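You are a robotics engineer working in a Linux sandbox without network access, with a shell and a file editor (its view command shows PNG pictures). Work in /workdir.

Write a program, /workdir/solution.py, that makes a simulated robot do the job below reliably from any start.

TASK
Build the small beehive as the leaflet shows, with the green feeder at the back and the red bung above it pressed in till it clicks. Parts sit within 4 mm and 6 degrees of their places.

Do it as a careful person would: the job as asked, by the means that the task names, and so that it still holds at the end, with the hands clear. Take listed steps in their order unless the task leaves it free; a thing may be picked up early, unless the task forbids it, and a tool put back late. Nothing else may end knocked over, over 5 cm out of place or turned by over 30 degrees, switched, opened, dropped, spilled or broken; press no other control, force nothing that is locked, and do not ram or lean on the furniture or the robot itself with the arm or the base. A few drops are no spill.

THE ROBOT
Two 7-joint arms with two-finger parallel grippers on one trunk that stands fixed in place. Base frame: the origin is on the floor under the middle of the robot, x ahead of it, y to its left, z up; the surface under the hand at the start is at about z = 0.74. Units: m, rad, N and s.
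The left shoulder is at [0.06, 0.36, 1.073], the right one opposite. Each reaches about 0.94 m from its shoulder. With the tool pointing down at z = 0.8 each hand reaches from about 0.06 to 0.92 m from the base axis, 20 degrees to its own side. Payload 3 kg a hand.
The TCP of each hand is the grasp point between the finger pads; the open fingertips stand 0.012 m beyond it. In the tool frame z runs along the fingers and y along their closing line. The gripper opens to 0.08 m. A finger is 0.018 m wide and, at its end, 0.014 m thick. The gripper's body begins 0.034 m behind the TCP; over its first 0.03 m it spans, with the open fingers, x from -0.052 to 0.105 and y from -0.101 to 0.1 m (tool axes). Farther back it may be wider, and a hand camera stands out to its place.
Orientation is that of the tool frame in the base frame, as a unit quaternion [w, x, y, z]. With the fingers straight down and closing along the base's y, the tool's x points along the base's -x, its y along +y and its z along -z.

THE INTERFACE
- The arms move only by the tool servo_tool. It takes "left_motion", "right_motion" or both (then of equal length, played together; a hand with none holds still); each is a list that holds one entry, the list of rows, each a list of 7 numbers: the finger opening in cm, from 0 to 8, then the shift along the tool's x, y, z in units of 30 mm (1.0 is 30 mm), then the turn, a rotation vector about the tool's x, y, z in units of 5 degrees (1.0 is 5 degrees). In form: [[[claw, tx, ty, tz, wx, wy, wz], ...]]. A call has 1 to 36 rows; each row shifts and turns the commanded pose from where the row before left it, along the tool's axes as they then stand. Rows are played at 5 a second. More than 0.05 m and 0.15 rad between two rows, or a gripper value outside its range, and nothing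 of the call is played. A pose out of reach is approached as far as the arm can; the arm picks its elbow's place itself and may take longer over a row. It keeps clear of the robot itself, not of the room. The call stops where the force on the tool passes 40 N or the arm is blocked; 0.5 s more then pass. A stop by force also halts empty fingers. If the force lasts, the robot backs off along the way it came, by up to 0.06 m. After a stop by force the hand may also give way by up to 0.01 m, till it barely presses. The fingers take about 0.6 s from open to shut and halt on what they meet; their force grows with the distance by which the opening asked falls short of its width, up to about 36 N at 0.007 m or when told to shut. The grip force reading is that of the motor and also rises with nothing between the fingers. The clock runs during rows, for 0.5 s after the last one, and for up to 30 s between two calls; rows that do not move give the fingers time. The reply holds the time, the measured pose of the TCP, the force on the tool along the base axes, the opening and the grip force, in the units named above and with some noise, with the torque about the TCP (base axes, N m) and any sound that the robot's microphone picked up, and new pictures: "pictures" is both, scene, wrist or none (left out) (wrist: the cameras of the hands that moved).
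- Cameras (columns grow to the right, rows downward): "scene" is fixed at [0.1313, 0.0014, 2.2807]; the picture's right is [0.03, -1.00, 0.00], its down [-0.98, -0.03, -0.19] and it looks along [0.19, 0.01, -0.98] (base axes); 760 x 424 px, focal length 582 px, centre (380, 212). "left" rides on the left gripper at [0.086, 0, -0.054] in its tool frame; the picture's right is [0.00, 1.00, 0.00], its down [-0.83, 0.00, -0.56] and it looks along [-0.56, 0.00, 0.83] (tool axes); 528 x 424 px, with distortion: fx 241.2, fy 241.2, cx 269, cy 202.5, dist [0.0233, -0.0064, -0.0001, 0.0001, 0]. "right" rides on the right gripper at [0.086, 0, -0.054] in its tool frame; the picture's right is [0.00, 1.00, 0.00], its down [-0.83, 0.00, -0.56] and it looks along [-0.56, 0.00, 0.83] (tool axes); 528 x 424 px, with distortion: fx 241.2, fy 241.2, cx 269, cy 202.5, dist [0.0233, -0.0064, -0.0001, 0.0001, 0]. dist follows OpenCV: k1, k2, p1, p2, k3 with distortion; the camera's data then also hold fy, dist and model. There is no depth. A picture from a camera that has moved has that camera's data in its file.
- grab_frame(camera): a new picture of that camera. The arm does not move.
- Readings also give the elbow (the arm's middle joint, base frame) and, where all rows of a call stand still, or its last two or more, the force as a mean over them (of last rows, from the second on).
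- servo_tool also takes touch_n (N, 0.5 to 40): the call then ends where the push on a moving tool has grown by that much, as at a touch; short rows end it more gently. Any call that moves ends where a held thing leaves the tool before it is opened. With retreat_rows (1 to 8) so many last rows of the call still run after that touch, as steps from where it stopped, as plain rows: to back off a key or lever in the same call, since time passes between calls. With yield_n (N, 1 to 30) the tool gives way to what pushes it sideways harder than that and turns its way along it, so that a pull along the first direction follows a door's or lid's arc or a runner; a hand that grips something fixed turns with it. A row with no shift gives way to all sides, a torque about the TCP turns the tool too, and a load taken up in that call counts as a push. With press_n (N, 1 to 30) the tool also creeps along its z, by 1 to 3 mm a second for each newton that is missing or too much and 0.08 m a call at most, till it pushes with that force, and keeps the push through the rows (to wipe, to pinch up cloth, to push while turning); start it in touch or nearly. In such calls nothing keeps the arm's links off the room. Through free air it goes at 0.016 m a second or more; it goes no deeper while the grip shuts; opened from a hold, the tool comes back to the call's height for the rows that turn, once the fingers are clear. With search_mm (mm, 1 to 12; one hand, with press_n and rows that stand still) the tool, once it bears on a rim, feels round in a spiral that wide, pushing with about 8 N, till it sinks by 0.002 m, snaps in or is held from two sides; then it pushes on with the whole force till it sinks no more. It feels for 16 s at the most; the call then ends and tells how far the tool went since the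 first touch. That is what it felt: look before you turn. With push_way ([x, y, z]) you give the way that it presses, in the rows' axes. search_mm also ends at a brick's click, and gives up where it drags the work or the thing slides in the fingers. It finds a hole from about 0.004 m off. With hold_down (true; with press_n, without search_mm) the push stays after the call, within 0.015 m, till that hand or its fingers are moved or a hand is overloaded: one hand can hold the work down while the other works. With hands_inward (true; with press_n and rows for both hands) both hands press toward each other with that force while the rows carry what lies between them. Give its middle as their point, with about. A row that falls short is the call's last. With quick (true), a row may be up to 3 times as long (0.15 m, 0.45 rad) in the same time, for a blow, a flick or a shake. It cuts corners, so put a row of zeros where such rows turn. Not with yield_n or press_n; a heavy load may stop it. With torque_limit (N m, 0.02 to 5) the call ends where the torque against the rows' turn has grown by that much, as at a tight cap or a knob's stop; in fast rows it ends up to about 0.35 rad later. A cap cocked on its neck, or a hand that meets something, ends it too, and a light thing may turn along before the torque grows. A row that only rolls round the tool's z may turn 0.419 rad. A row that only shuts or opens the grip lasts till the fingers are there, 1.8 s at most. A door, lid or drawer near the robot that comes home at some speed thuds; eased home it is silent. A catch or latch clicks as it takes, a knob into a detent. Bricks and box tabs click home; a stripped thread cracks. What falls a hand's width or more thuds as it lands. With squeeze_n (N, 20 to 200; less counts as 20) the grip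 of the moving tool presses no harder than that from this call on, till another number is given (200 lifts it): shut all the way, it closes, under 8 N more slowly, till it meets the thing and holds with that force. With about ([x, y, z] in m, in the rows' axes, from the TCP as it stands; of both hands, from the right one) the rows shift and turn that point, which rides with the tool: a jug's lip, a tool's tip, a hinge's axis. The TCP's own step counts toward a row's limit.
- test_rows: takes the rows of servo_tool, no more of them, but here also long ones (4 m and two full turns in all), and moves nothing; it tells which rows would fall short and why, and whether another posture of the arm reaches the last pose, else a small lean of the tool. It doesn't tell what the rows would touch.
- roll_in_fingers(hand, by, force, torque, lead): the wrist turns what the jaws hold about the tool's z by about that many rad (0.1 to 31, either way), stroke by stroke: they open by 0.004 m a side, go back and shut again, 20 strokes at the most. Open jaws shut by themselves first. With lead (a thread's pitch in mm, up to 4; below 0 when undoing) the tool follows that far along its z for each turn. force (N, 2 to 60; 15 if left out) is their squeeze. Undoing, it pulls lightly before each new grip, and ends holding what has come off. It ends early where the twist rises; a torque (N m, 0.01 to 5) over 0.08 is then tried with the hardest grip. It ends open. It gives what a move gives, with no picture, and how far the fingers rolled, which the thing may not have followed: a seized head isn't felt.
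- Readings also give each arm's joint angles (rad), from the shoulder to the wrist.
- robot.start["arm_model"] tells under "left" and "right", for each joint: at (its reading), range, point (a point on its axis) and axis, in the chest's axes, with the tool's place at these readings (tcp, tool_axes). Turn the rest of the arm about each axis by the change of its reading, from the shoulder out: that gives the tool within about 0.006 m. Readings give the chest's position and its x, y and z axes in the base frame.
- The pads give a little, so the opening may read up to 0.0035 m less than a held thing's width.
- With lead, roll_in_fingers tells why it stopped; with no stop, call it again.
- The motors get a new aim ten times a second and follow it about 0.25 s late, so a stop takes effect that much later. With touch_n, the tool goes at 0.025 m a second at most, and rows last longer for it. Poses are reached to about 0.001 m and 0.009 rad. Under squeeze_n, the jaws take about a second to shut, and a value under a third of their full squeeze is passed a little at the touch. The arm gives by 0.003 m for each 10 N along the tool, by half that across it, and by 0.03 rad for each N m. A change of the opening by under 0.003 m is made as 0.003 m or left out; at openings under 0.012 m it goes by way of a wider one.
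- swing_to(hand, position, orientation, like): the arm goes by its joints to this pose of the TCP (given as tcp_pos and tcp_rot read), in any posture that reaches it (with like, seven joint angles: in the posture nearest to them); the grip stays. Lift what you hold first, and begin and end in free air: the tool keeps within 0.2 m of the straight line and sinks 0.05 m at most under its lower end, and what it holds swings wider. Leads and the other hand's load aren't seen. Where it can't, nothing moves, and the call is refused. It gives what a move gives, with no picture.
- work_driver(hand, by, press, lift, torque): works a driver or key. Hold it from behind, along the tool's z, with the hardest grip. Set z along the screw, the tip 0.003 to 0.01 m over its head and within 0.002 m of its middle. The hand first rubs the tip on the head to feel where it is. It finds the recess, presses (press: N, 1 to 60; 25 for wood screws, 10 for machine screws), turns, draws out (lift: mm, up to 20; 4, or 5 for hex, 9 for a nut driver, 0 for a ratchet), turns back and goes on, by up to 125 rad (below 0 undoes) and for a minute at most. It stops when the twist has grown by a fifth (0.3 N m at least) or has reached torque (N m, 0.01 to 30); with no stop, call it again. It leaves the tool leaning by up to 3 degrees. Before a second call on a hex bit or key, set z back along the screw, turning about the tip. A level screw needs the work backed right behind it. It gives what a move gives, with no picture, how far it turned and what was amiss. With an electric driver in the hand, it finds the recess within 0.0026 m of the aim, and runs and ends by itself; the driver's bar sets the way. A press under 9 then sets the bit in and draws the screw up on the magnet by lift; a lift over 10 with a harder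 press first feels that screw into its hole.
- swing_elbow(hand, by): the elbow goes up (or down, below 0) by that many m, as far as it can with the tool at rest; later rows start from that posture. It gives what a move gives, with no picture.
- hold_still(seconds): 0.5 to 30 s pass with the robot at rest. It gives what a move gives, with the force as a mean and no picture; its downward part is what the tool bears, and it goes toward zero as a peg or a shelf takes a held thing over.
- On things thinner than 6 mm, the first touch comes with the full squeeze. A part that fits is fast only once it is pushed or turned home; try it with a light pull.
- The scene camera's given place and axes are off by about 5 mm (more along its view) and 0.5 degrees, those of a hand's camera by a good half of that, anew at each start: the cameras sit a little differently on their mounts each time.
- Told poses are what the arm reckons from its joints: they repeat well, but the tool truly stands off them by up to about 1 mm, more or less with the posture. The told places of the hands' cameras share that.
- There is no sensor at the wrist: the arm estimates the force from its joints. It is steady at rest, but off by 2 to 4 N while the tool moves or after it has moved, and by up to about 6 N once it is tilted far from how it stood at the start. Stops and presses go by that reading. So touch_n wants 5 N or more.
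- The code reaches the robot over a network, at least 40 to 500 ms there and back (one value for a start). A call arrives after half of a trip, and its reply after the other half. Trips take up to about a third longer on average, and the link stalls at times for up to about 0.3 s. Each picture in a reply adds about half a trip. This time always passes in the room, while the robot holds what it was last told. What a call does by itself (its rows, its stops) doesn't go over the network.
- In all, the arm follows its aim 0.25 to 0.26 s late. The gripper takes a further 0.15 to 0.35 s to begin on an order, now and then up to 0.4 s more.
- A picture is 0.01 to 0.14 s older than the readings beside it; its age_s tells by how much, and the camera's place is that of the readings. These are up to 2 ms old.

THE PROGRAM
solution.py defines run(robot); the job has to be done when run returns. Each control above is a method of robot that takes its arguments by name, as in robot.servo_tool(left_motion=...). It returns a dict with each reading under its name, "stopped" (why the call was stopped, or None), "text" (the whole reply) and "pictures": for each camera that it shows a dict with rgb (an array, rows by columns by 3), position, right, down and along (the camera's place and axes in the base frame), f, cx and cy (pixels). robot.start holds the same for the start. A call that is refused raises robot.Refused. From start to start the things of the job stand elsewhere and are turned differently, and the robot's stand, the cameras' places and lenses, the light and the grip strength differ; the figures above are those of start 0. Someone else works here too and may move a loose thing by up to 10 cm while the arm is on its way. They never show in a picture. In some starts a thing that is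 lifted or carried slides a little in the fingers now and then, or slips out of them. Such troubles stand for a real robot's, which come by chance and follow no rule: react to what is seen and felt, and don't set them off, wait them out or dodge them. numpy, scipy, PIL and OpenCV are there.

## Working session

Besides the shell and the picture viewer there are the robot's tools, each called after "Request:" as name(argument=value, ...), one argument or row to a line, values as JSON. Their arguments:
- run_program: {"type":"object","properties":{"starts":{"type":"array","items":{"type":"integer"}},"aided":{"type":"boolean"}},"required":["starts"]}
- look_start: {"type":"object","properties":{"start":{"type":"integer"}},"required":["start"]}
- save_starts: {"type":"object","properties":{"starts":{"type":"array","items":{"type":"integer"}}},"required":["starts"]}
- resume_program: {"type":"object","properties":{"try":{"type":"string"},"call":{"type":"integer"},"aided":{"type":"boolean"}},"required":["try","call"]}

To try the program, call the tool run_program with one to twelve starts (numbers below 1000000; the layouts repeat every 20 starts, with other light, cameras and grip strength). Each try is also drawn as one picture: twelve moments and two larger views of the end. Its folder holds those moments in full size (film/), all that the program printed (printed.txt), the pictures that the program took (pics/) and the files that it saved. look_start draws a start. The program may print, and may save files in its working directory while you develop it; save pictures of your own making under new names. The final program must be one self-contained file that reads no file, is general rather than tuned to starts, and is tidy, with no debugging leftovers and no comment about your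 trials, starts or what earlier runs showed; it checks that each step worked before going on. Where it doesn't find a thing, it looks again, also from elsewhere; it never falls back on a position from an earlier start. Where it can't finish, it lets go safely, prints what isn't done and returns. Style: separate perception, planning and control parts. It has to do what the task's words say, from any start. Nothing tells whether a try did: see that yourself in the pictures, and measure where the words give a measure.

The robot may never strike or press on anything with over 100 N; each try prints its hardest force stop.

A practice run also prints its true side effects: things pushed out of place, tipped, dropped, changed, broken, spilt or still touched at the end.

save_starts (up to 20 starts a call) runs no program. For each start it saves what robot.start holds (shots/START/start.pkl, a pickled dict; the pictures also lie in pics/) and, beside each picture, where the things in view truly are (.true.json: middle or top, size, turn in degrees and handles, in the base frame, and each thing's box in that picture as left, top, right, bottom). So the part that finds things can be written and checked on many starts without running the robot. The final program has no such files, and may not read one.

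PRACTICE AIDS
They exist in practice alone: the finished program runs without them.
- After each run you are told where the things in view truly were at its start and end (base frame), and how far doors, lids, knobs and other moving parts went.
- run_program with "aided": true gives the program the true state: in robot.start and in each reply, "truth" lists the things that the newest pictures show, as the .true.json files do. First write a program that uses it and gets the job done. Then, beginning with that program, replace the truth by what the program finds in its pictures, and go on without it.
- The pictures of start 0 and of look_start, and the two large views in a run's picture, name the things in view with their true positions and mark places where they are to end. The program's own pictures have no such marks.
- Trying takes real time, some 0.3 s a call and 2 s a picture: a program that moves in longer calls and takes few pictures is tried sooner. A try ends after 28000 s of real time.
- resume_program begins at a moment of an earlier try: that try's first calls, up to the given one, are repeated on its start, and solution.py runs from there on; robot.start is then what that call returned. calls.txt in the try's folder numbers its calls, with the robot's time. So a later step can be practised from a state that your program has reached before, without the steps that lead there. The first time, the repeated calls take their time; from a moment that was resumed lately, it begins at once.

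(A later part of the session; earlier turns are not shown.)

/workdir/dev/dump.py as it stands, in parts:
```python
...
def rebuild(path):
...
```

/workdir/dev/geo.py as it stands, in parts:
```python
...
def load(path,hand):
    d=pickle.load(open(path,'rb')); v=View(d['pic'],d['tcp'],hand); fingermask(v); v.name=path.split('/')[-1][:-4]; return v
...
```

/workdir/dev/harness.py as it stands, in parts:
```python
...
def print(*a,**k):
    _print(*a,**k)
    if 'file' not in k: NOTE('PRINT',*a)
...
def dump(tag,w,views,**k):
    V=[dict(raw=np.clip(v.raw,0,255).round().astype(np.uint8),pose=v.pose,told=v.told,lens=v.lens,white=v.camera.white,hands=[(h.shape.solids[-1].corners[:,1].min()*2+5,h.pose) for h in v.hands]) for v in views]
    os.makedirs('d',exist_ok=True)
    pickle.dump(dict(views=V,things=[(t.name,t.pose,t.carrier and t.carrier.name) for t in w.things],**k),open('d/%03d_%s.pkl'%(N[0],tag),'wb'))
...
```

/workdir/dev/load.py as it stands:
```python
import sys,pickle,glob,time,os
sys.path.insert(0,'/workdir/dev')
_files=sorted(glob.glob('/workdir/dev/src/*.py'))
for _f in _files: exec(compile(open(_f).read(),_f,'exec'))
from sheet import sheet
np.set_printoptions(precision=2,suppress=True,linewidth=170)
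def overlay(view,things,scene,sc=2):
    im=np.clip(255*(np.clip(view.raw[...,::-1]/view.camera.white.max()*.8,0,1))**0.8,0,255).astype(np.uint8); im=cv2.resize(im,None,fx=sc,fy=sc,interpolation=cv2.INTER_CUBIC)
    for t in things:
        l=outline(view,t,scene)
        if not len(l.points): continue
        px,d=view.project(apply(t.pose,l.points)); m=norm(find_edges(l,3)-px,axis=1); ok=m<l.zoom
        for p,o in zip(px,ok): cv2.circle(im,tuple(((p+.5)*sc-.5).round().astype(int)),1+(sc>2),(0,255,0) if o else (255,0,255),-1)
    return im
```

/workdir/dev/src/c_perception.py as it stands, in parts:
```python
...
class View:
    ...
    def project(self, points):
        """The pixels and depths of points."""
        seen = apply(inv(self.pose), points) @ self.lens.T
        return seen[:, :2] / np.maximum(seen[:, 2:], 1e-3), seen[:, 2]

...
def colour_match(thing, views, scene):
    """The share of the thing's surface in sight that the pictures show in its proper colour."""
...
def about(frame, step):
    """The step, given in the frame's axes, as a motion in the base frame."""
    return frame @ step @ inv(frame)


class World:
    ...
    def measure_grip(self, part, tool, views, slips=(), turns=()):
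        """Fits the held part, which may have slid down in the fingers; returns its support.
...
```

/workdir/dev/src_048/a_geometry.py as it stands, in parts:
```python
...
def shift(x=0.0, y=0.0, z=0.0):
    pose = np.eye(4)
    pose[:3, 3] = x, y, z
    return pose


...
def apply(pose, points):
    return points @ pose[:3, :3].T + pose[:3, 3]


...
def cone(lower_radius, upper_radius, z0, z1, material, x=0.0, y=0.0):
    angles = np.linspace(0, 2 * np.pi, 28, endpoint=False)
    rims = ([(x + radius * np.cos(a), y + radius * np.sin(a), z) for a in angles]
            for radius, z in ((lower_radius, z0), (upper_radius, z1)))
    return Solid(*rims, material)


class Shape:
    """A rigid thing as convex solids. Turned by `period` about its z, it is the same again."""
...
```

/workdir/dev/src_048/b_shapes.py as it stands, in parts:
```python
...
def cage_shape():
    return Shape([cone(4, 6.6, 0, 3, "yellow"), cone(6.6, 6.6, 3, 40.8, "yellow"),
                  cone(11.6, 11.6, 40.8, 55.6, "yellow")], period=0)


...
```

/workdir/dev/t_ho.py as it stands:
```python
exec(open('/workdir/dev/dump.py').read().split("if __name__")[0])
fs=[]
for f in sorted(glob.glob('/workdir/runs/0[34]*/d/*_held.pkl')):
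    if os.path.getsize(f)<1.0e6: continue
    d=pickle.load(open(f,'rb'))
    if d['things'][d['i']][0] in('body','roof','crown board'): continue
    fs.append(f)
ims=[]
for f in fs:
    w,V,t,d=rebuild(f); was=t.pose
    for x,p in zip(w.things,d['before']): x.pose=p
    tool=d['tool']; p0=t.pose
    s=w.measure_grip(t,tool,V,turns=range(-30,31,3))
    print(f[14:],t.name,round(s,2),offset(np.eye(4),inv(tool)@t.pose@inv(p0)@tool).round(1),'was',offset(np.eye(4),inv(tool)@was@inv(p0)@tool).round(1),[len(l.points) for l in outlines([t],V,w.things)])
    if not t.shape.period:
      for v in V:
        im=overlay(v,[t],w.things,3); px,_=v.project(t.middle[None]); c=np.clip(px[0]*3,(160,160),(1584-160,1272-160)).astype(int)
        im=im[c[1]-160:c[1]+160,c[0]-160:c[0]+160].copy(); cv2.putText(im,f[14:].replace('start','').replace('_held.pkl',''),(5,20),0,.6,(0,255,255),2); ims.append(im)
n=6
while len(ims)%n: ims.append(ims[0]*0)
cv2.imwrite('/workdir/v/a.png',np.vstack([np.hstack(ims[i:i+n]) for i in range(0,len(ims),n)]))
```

View /workdir/v/a.png

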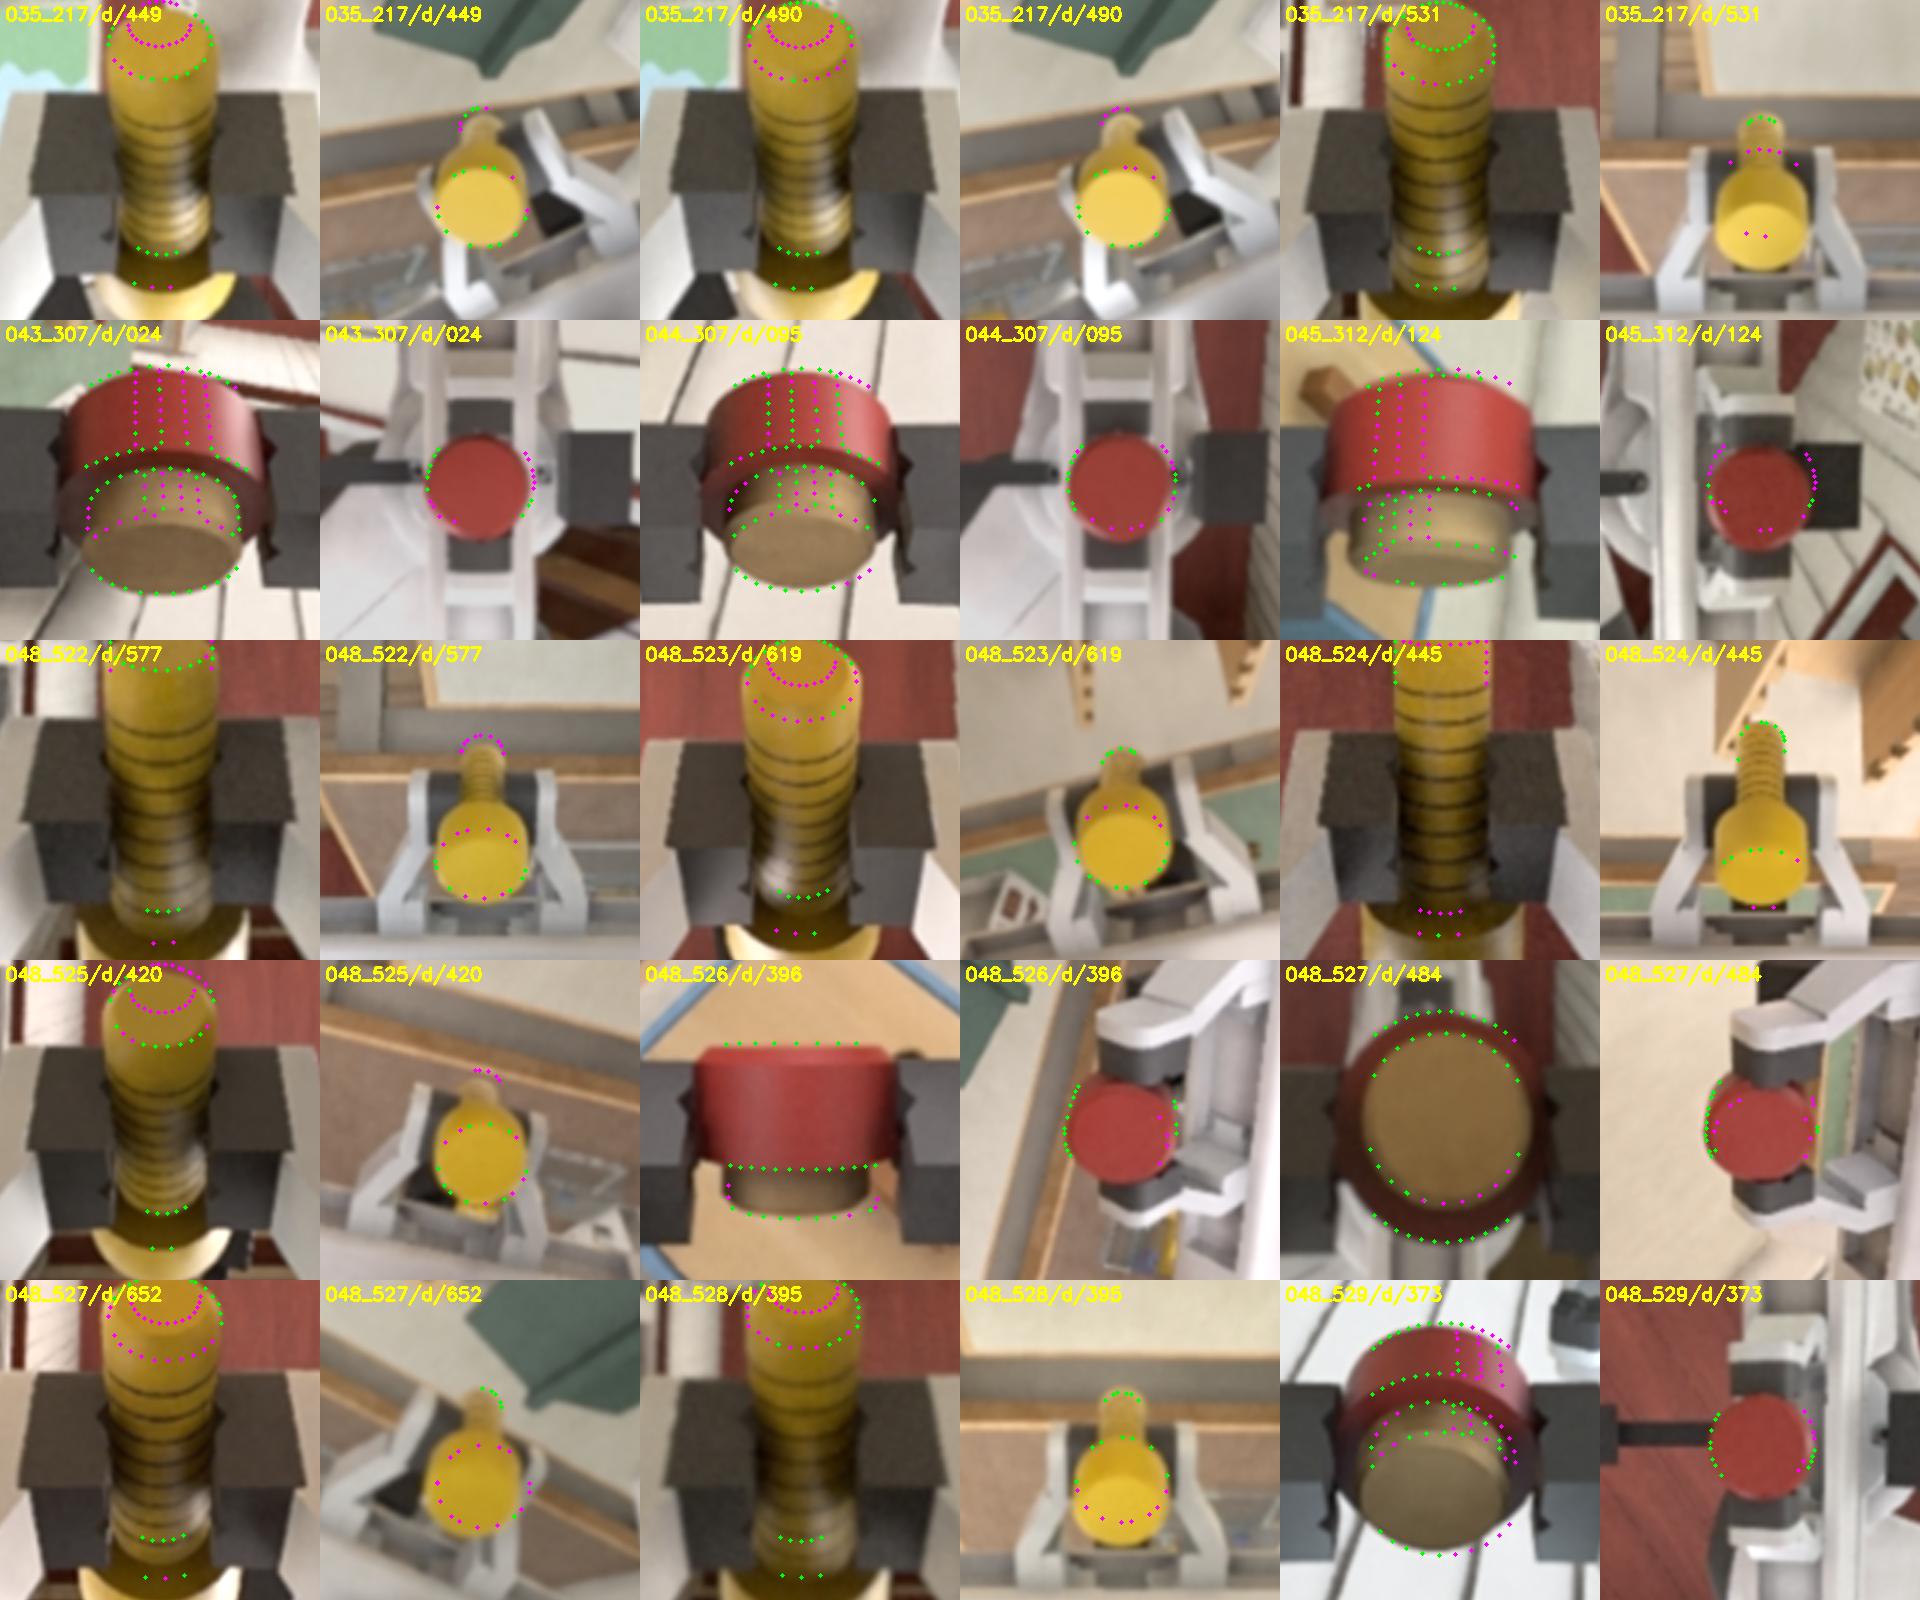

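```bash
cd /workdir/dev; cat > t_tip2.py <<'E'
exec(open('/workdir/dev/dump.py').read().split("if __name__")[0])
fs=['048_start523/d/619_held.pkl','048_start524/d/445_held.pkl','048_start525/d/420_held.pkl','048_start527/d/652_held.pkl']
for r in ('046_start500','046_start503','047_start512','047_start515'):
    c=[f for f in sorted(glob.glob('/workdir/runs/%s/d/*_held.pkl'%r)) if (lambda d:d['things'][d['i']][0])(pickle.load(open(f,'rb')))=='queen cage']
    fs.append(c[1][14:])
ims=[]
for f in fs:
    w,V,t,d=rebuild('/workdir/runs/'+f)
    if len(V)>1:
        t.pose=d['before'][d['i']]
    v=V[0]; sc=6
    im=np.clip(255*(np.clip(v.raw[...,::-1]/v.camera.white.max()*.9,0,1))**0.6,0,255).astype(np.uint8); im=cv2.resize(im,None,fx=sc,fy=sc,interpolation=cv2.INTER_CUBIC)
    for r,z in ((4,0),(6.6,3)):
        a=np.linspace(0,2*np.pi,24,endpoint=False); px,_=v.project(apply(t.pose,np.c_[r*np.cos(a),r*np.sin(a),0*a+z]))
        for p in px: cv2.circle(im,tuple(((p+.5)*sc-.5).round().astype(int)),1,(255,0,255),-1)
    px,_=v.project(apply(t.pose,np.array([[0,0,6.]]))); c=(px[0]*sc).astype(int)
    ims.append(im[c[1]-220:c[1]+220,c[0]-220:c[0]+220])
cv2.imwrite('/workdir/v/a.png',np.vstack([np.hstack(ims[i:i+4]) for i in range(0,len(ims),4)]))
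E
python t_tip2.py; grep -h -i -A8 '"name": "queen' ../shots/0/pics/*scene*.true.json | head -30
```

```text
{"time_s": 0.0, "things": [{"name": "hive floor", "centre": [0.643, 0.139, 0.767], "size": [0.16, 0.255, 0.055], "yaw": 83.0, "tilt": 0, "foot_top_z": [0.74, 0.795], "box": [298, 84, 373, 181]}, {"name": "entrance block", "centre": [0.482, 0.519, 0.748], "size": [0.129, 0.014, 0.016], "yaw": -113.0, "tilt": 0, "foot_top_z": [0.74, 0.755]}, {"name": "hive body", "centre": [0.636, 0.357, 0.796], "size": [0.143, 0.202, 0.113], "yaw": -86.0, "tilt": 0, "foot_top_z": [0.74, 0.853], "box": [221, 83, 285, 170]}, {"name": "comb frame", "centre": [0.404, 0.339, 0.793], "size": [0.129, 0.015, 0.086], "yaw": 5.0, "tilt": 0, "foot_top_z": [0.75, 0.836], "box": [248, 185, 261, 236]}, {"name": "comb frame", "centre": [0.407, 0.305, 0.793], "size": [0.129, 0.015, 0.086], "yaw": 5.0, "tilt": 0, "foot_top_z": [0.75, 0.836], "box": [262, 185, 274, 235]}, {"name": "comb frame", "centre": [0.413, 0.237, 0.793], "size": [0.129, 0.015, 0.086], "yaw": 5.0, "tilt": 0, "foot_top_z": [0.75, 0.836], "box": [288, 183, 299, 233]}, {"name": "comb frame", "centre": [0.416, 0.204, 0.793], "size": [0.129, 0.015, 0.086], "yaw": 5.0, "tilt": 0, "foot_top_z": [0.75, 0.836], "box": [301, 183, 312, 233]}, {"name": "frame feeder", "centre": [0.41, 0.271, 0.793], "size": [0.129, 0.015, 0.086], "yaw": 5.0, "tilt": 0, "foot_top_z": [0.75, 0.836], "box": [275, 184, 287, 234]}, {"name": "crown board", "centre": [0.329, 0.014, 0.751], "size": [0.129, 0.188, 0.023], "yaw": -178.0, "tilt": 0, "foot_top_z": [0.74, 0.763], "box": [343, 224, 414, 273]}, {"name": "queen cage", "centre": [0.329, -0.127, 0.767], "size": [0.024, 0.024, 0.055], "yaw": 173.0, "tilt": 0, "foot_top_z": [0.74, 0.795]}, {"name": "hive roof",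 "centre": [0.555, -0.089, 0.782], "size": [0.174, 0.232, 0.083], "yaw": -74.0, "tilt": 0, "foot_top_z": [0.74, 0.823], "box": [378, 116, 453, 212]}, {"name": "feed bung", "centre": [0.335, -0.319, 0.75], "size": [0.028, 0.028, 0.02], "yaw": -135.0, "tilt": 0, "foot_top_z": [0.74, 0.76], "box": [499, 244, 510, 255]}, {"name": "frame stand", "centre": [0.41, 0.271, 0.789], "size": [0.143, 0.174, 0.098], "yaw": 5.0, "tilt": 0, "foot_top_z": [0.74, 0.838], "box": [244, 179, 317, 243]}, {"name": "cage block", "centre": [0.42, -0.275, 0.755], "size": [0.05, 0.05, 0.03], "yaw": -90.0, "tilt": 0, "foot_top_z": [0.74, 0.77], "box": [477, 207, 498, 227]}]}
```

View /workdir/v/a.png

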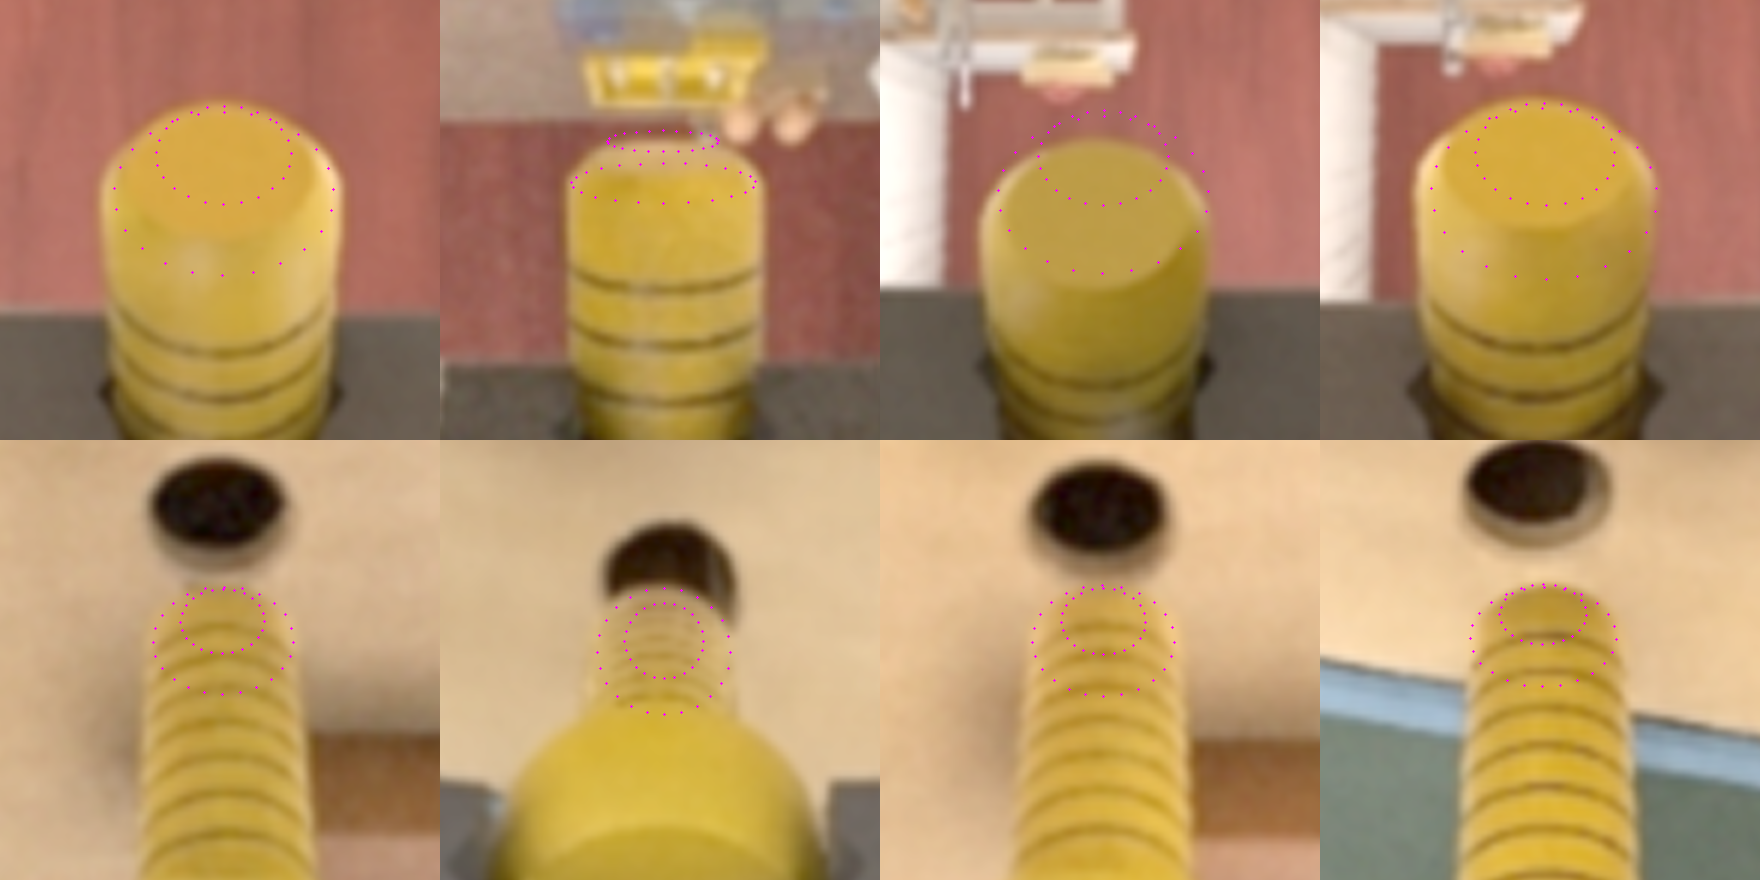

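```bash
cd /workdir/dev; cat > t_tip3.py <<'E'
exec(open('/workdir/dev/dump.py').read().split("if __name__")[0])
fs=[]
for r in sorted(glob.glob('/workdir/runs/04[67]_*')):
    c=[f for f in sorted(glob.glob(r+'/d/*_held.pkl'))[-8:] if (lambda d:d['things'][d['i']][0])(pickle.load(open(f,'rb')))=='queen cage']
    fs.append(c)
for r0,h in ((4,3),(5.1,2.8),(5.1,2.0),(4.7,2.8)):
    sh=Shape([cone(r0, 6.6, 0, h, "yellow"), cone(6.6, 6.6, h, 40.8, "yellow"),cone(11.6, 11.6, 40.8, 55.6, "yellow")], period=0)
    out=[]
    for c in fs:
        w,V,t,d=rebuild(c[1]); t.shape=sh
        for x,p in zip(w.things,d['before']): x.pose=p
        tool=d['tool']; p0=t.pose; s=w.measure_grip(t,tool,V)
        out.append(np.r_[s,(inv(tool)@t.pose)[:3,3]-(inv(tool)@p0)[:3,3]])
    out=np.array(out); print(r0,h,'mean',out.mean(0),'median',np.median(out,0),'sd',out.std(0),'min support',out[:,0].min())
E
python t_tip3.py; grep -h "lowered queen" ../runs/04[67]*/log.txt | awk '{$1="";$2="";print}' | head -40
```

```text
  lowered queen cage [-0.7 -0. -0.2 -0.1 0.1 0.1] 0
  lowered queen cage [ 0. -0.7 0.3 0.1 -0.1 0.1] 0
  lowered queen cage [ 0.2 -0.1 0.1 0.1 -0.1 -0.3] 0
  lowered queen cage [-0. 0.1 0.3 -0.1 -0.1 0.1] 0
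  lowered queen cage [ 0.2 0.3 -0.3 0.1 -0.1 0.1] 0
  lowered queen cage [ 0.5 -0.4 0.6 -0.1 -0.1 -0.1] 0
  lowered queen cage [-0.7 -0.1 0.3 0.2 0.1 -0.1] 0
  lowered queen cage [ 0.4 -0. 0.2 0.1 -0.2 0.2] 0
  lowered queen cage [ 0.1 -0.2 -0.7 0. 0.1 -0.2] 0
  lowered queen cage [ 0.1 -0.8 0.1 0.2 -0.1 0.2] 0
  lowered queen cage [-0.4 -0.9 0.2 -0.1 -0.2 -0.1] 0
  lowered queen cage [-0.3 0.2 0.1 0.3 -0.2 0.2] 0
  lowered queen cage [-0. -0. -0. 0. 0.1 0.2] 0
  lowered queen cage [ 0.2 -0.2 -0.1 -0. -0.1 -0.1] 0
  lowered queen cage [-0.5 0.2 -0.2 -0.2 -0.2 0. ] 0
  lowered queen cage [ 0.2 -0.1 0.5 -0.1 -0.1 0.1] 0
  lowered queen cage [ 0.6 -0.7 0.1 0.1 0. -0.2] 0
  lowered queen cage [-0.6 0.5 0.2 0.1 -0.2 0.1] 0
  lowered queen cage [-0.2 -0.2 0.4 -0.2 -0. 0.1] 0
  lowered queen cage [-0.9 -0.1 0. 0.1 0.2 0.3] 0Traceback (most recent call last):
  File "/workdir/dev/t_tip3.py", line 10, in <module>
    w,V,t,d=rebuild(c[1]); t.shape=sh
                    ~^^^
IndexError: list index out of range
```

```bash
cd /workdir/dev; sed -i 's/\[-8:\]/[-16:]/' t_tip3.py; python t_tip3.py
```

```text
4 3 mean [ 0.73 -0.01  0.09 -0.04] median [ 0.74 -0.04  0.15 -0.03] sd [0.09 0.36 0.44 0.28] min support 0.508544763410199
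5.1 2.8 mean [ 0.7  -0.15  0.08 -0.02] median [ 0.72 -0.09  0.16 -0.01] sd [0.09 0.34 0.43 0.27] min support 0.4561984491518618
5.1 2.0 mean [ 0.7  -0.41  0.09 -0.01] median [ 0.72 -0.51  0.15  0.01] sd [0.1  0.35 0.41 0.24] min support 0.4492477879457186
4.7 2.8 mean [ 0.72 -0.11  0.09 -0.03] median [ 0.73 -0.1   0.16 -0.02] sd [0.1  0.34 0.45 0.27] min support 0.4561984491518618
```

```bash
cd /workdir/dev; python - <<'E'
import glob,re,collections,numpy as np
S=collections.defaultdict(list)
for f in glob.glob('/workdir/runs/04[678]_*/log.txt'):
    for l in open(f):
        m=re.match(r'\s*\d+\s+\d+ (held|landed|hive) ([a-z ]+) ([\d.]+) ',l)
        if m: S[m[1],m[2]].append(float(m[3]))
        m=re.match(r'\s*\d+\s+\d+ (locate) ([a-z ]+) True ([\d.]+) ',l)
        if m: S[m[1],m[2]].append(float(m[3]))
for k in sorted(S): v=np.sort(S[k]); print(k,len(v),v[:7],'median',np.median(v))
E
```

```text
('held', 'body') 105 [0.64 0.67 0.67 0.67 0.68 0.69 0.69] median 0.84
('held', 'bung') 95 [0.55 0.56 0.59 0.6  0.61 0.62 0.62] median 0.8
('held', 'comb frame') 391 [0.   0.   0.4  0.41 0.5  0.54 0.57] median 0.85
('held', 'crown board') 95 [0.69 0.69 0.69 0.69 0.71 0.72 0.73] median 0.82
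('held', 'entrance block') 109 [0.   0.   0.33 0.44 0.53 0.56 0.58] median 0.87
('held', 'feeder') 98 [0.49 0.65 0.68 0.74 0.75 0.75 0.76] median 0.87
('held', 'frame stand') 4 [0.84 0.85 0.88 0.92] median 0.865
('held', 'queen cage') 105 [0.29 0.3  0.32 0.33 0.37 0.4  0.41] median 0.69
('held', 'roof') 93 [0.62 0.65 0.67 0.68 0.7  0.71 0.73] median 0.89
('hive', 'floor') 728 [0.34 0.48 0.49 0.49 0.52 0.6  0.63] median 0.79
('landed', 'body') 47 [0.32 0.64 0.64 0.69 0.7  0.7  0.73] median 0.78
('landed', 'bung') 100 [0.15 0.15 0.74 0.74 0.75 0.76 0.78] median 0.91
('landed', 'comb frame') 263 [0.57 0.57 0.58 0.58 0.6  0.66 0.66] median 0.77
('landed', 'crown board') 39 [0.77 0.77 0.79 0.79 0.82 0.86 0.86] median 0.9
('landed', 'entrance block') 46 [0.68 0.71 0.72 0.74 0.74 0.75 0.76] median 0.85
('landed', 'feeder') 40 [0.64 0.67 0.68 0.69 0.69 0.69 0.72] median 0.89
('landed', 'queen cage') 76 [0.54 0.57 0.58 0.58 0.58 0.58 0.63] median 0.805
('landed', 'roof') 43 [0.75 0.77 0.86 0.87 0.87 0.87 0.87] median 0.91
('locate', 'body') 46 [0.51 0.6  0.66 0.67 0.68 0.69 0.7 ] median 0.74
('locate', 'bung') 43 [0.72 0.75 0.77 0.78 0.78 0.79 0.81] median 0.87
('locate', 'cage block') 37 [0.73 0.77 0.78 0.78 0.78 0.78 0.8 ] median 0.88
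('locate', 'comb frame') 137 [0.59 0.59 0.64 0.65 0.66 0.67 0.67] median 0.77
('locate', 'crown board') 37 [0.67 0.68 0.69 0.72 0.75 0.78 0.78] median 0.88
('locate', 'entrance block') 38 [0.75 0.78 0.8  0.8  0.8  0.8  0.8 ] median 0.84
('locate', 'feeder') 35 [0.63 0.65 0.66 0.67 0.67 0.67 0.67] median 0.7
('locate', 'floor') 86 [0.51 0.52 0.55 0.55 0.58 0.7  0.7 ] median 0.74
('locate', 'frame stand') 36 [0.57 0.57 0.58 0.59 0.59 0.59 0.6 ] median 0.67
('locate', 'queen cage') 50 [0.54 0.54 0.54 0.56 0.57 0.58 0.6 ] median 0.73
('locate', 'roof') 56 [0.62 0.63 0.7  0.71 0.71 0.72 0.72] median 0.85
```

```bash
cd /workdir/dev; grep -n -A3 "^ 82 " ../runs/035_start213/log.txt | cut -c1-200; python dump.py 2 ../runs/035_start213/d/082_held.pkl
```

```text
18: 82  192 held entrance block 0.2 [-0.1 -0.   0.1 -0.   0.2 -0.1] 0.2s
19: 82  192 PRINT Trouble: the entrance block is not seen in the fingers.
20- 96  224 locate floor True 0.8 [644.6 204.4 766.7] -89.9 0.2s
21- 96  224 locate roof True 0.75 [666.7 -21.5 780.8] 2.8 0.1s
22- 96  224 landed entrance block 0.92 [  9.2 -75.   16.7 -91.2  -1.2 -11.1] 4.4s
```

View /workdir/v/a.png

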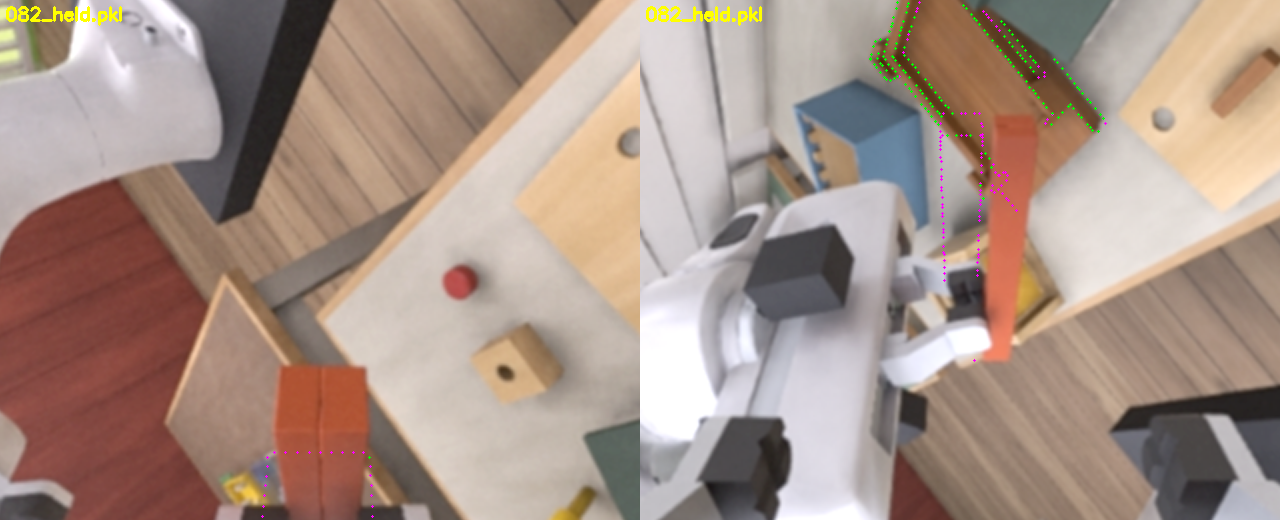

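```bash
cd /workdir/dev; cat > ed.py <<'E'
def sub(f,a,b,n=1):
    p='/workdir/dev/src/'+f; s=open(p).read(); assert s.count(a)==n,(f,a,s.count(a)); open(p,'w').write(s.replace(a,b))
E
python - <<'E'
exec(open('/workdir/dev/ed.py').read())
sub('b_shapes.py','cone(4, 6.6, 0, 3, "yellow")','cone(5.1, 6.6, 0, 3, "yellow")')
E
sed -i 's/turns=range(-30,31,3))/turns=range(-30,31,3) if t.shape.period else ())/' t_ho.py; python t_ho.py | grep -E "cage|bung"; sed -i 's/for r0,h in .*/for r0,h in ((4,3),(5.1,3),(5.1,3.5)):/' t_tip3.py; python t_tip3.py
```

```text
035_start217/d/449_held.pkl queen cage 0.47 [ 0.1  0.2  0.3 -0.  -0.2 -0. ] was [-0.3  0.2  0.2 -0.  -1.4  0. ] [69, 25]
035_start217/d/490_held.pkl queen cage 0.45 [-0.4  0.1 -0.1 -0.   0.1 -0. ] was [-0.2  0.2  0.  -0.  -8.8  0. ] [66, 22]
035_start217/d/531_held.pkl queen cage 0.46 [-0.7  0.1 -1.  -0.   0.   0. ] was [ 0.6  0.   0.1  0.  15.1  0. ] [64, 29]
043_start307/d/024_held.pkl bung 0.48 [ 0.2 -0.2 -2.4  0.   0.3 -0. ] was [-1.5 -0.3 -1.4  0.   0.4 -0. ] [120, 36]
044_start307/d/095_held.pkl bung 0.61 [-0.3 -0.1 -1.2 -0.   0.1  0. ] was [-1.3 -0.2 -0.5  0.   0.   0. ] [120, 40]
045_start312/d/124_held.pkl bung 0.42 [-0.9  0.3 -0.9 -0.  -0.  -0. ] was [-1.   0.1 -1.   0.  -0.1 -0. ] [98, 35]
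048_start522/d/577_held.pkl queen cage 0.39 [-0.2 -0.4 -0.1  0.1  0.  -0. ] was [-0.1 -0.1 -0.2  0.  20.4  0. ] [63, 29]
048_start523/d/619_held.pkl queen cage 0.55 [-0.4 -0.3 -0.2  0.   0.  -0. ] was [ 0.1 -0.1 -0.2  0.  -1.  -0. ] [72, 25]
048_start524/d/445_held.pkl queen cage 0.5 [ 0.7 -0.1  0.5  0.   0.   0. ] was [ 0.5 -0.1  0.7  0.  -0.1  0. ] [60, 22]
048_start525/d/420_held.pkl queen cage 0.38 [-0.6 -0.1 -0.2  0.   0.2 -0. ] was [ 0.5 -0.3  0.2  0.  22.6  0. ] [67, 24]
048_start526/d/396_held.pkl bung 0.65 [ 0.7 -0.1 -0.7  0.  -0.  -0. ] was [ 0.9 -0.1 -1.1  0.  -4.9 -0. ] [43, 30]
048_start527/d/484_held.pkl bung 0.76 [-0.9 -0.1 -1.3  0.   0.   0. ] was [-0.7 -0.1 -1.   0.   0.4 -0. ] [50, 28]
048_start527/d/652_held.pkl queen cage 0.47 [-0.3 -0.1 -0.2  0.   0.1 -0. ] was [ 0.1 -0.1 -0.3  0.   0.6  0. ] [68, 25]
048_start528/d/395_held.pkl queen cage 0.39 [-0.1  0.1 -0.4 -0.  -0.2 -0. ] was [-0.5  0.2 -0.3 -0.  13.7 -0. ] [63, 28]
048_start529/d/373_held.pkl bung 0.51 [-0.7 -0.1 -0.8 -0.   0.1  0. ] was [-1.2 -0.7 -0.6  0.1 -0.1 -0. ] [99, 33]
4 3 mean [ 0.73 -0.01  0.09 -0.04] median [ 0.74 -0.04  0.15 -0.03] sd [0.09 0.36 0.44 0.28] min support 0.508544763410199
5.1 3 mean [ 0.69 -0.11  0.08 -0.03] median [ 0.69 -0.1   0.18 -0.02] sd [0.08 0.36 0.43 0.28] min support 0.508544763410199
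5.1 3.5 mean [ 0.7   0.02  0.09 -0.04] median [ 0.69  0.05  0.14 -0.01] sd [0.06 0.38 0.43 0.29] min support 0.5330071653644863
```

```bash
cd /workdir/dev; python - <<'E'
exec(open('/workdir/dev/ed.py').read())
sub('b_shapes.py','cone(5.1, 6.6, 0, 3, "yellow"), cone(6.6, 6.6, 3, 40.8','cone(5.1, 6.6, 0, 3.5, "yellow"), cone(6.6, 6.6, 3.5, 40.8')
E
cat > t_cm.py <<'E'
exec(open('/workdir/dev/dump.py').read().split("if __name__")[0])
R={}
for lg in sorted(glob.glob('/workdir/runs/04[3-8]*/log.txt')):
    for l in open(lg):
        m=re.match(r'\s*(\d+)\s+\d+ held (bung|queen cage) ',l)
        if not m: continue
        f=os.path.dirname(lg)+'/d/%03d_held.pkl'%int(m[1]); w,V,t,d=rebuild(f)
        for x,p in zip(w.things,d['before']): x.pose=p
        s=w.measure_grip(t,d['tool'],V); c=colour_match(t,V,w.things); p=t.pose
        off=[]
        for k in (4,8,14):
            t.pose=about(d['tool'],shift(x=k))@p; off.append(colour_match(t,V,w.things))
        R.setdefault(t.name,[]).append((c,s,*off,f[14:]))
for n,v in R.items():
    v.sort(); print(n,len(v),'median',np.median([x[:5] for x in v],axis=0))
    for x in v[:6]: print('  ',np.round(x[:5],2),x[5])
E
python t_cm.py
```

```text
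bung 110 median [0.88 0.8  0.77 0.65 0.49]
   [0. 0. 0. 0. 0.] 045_start312/d/065_held.pkl
   [0. 0. 0. 0. 0.] 045_start312/d/090_held.pkl
   [0.36 0.82 0.33 0.37 0.37] 047_start512/d/274_held.pkl
   [0.46 0.77 0.35 0.27 0.23] 046_start504/d/289_held.pkl
   [0.5  0.87 0.44 0.42 0.31] 048_start524/d/378_held.pkl
   [0.51 0.82 0.52 0.51 0.39] 047_start513/d/303_held.pkl
queen cage 105 median [0.96 0.67 0.88 0.78 0.66]
   [0.59 0.53 0.52 0.35 0.22] 046_start503/d/342_held.pkl
   [0.6  0.43 0.65 0.7  0.73] 047_start514/d/337_held.pkl
   [0.62 0.78 0.62 0.69 0.76] 047_start513/d/358_held.pkl
   [0.65 0.61 0.69 0.74 0.84] 047_start510/d/351_held.pkl
   [0.69 0.43 0.62 0.61 0.51] 048_start525/d/414_held.pkl
   [0.7  0.58 0.55 0.36 0.2 ] 046_start503/d/345_held.pkl
```

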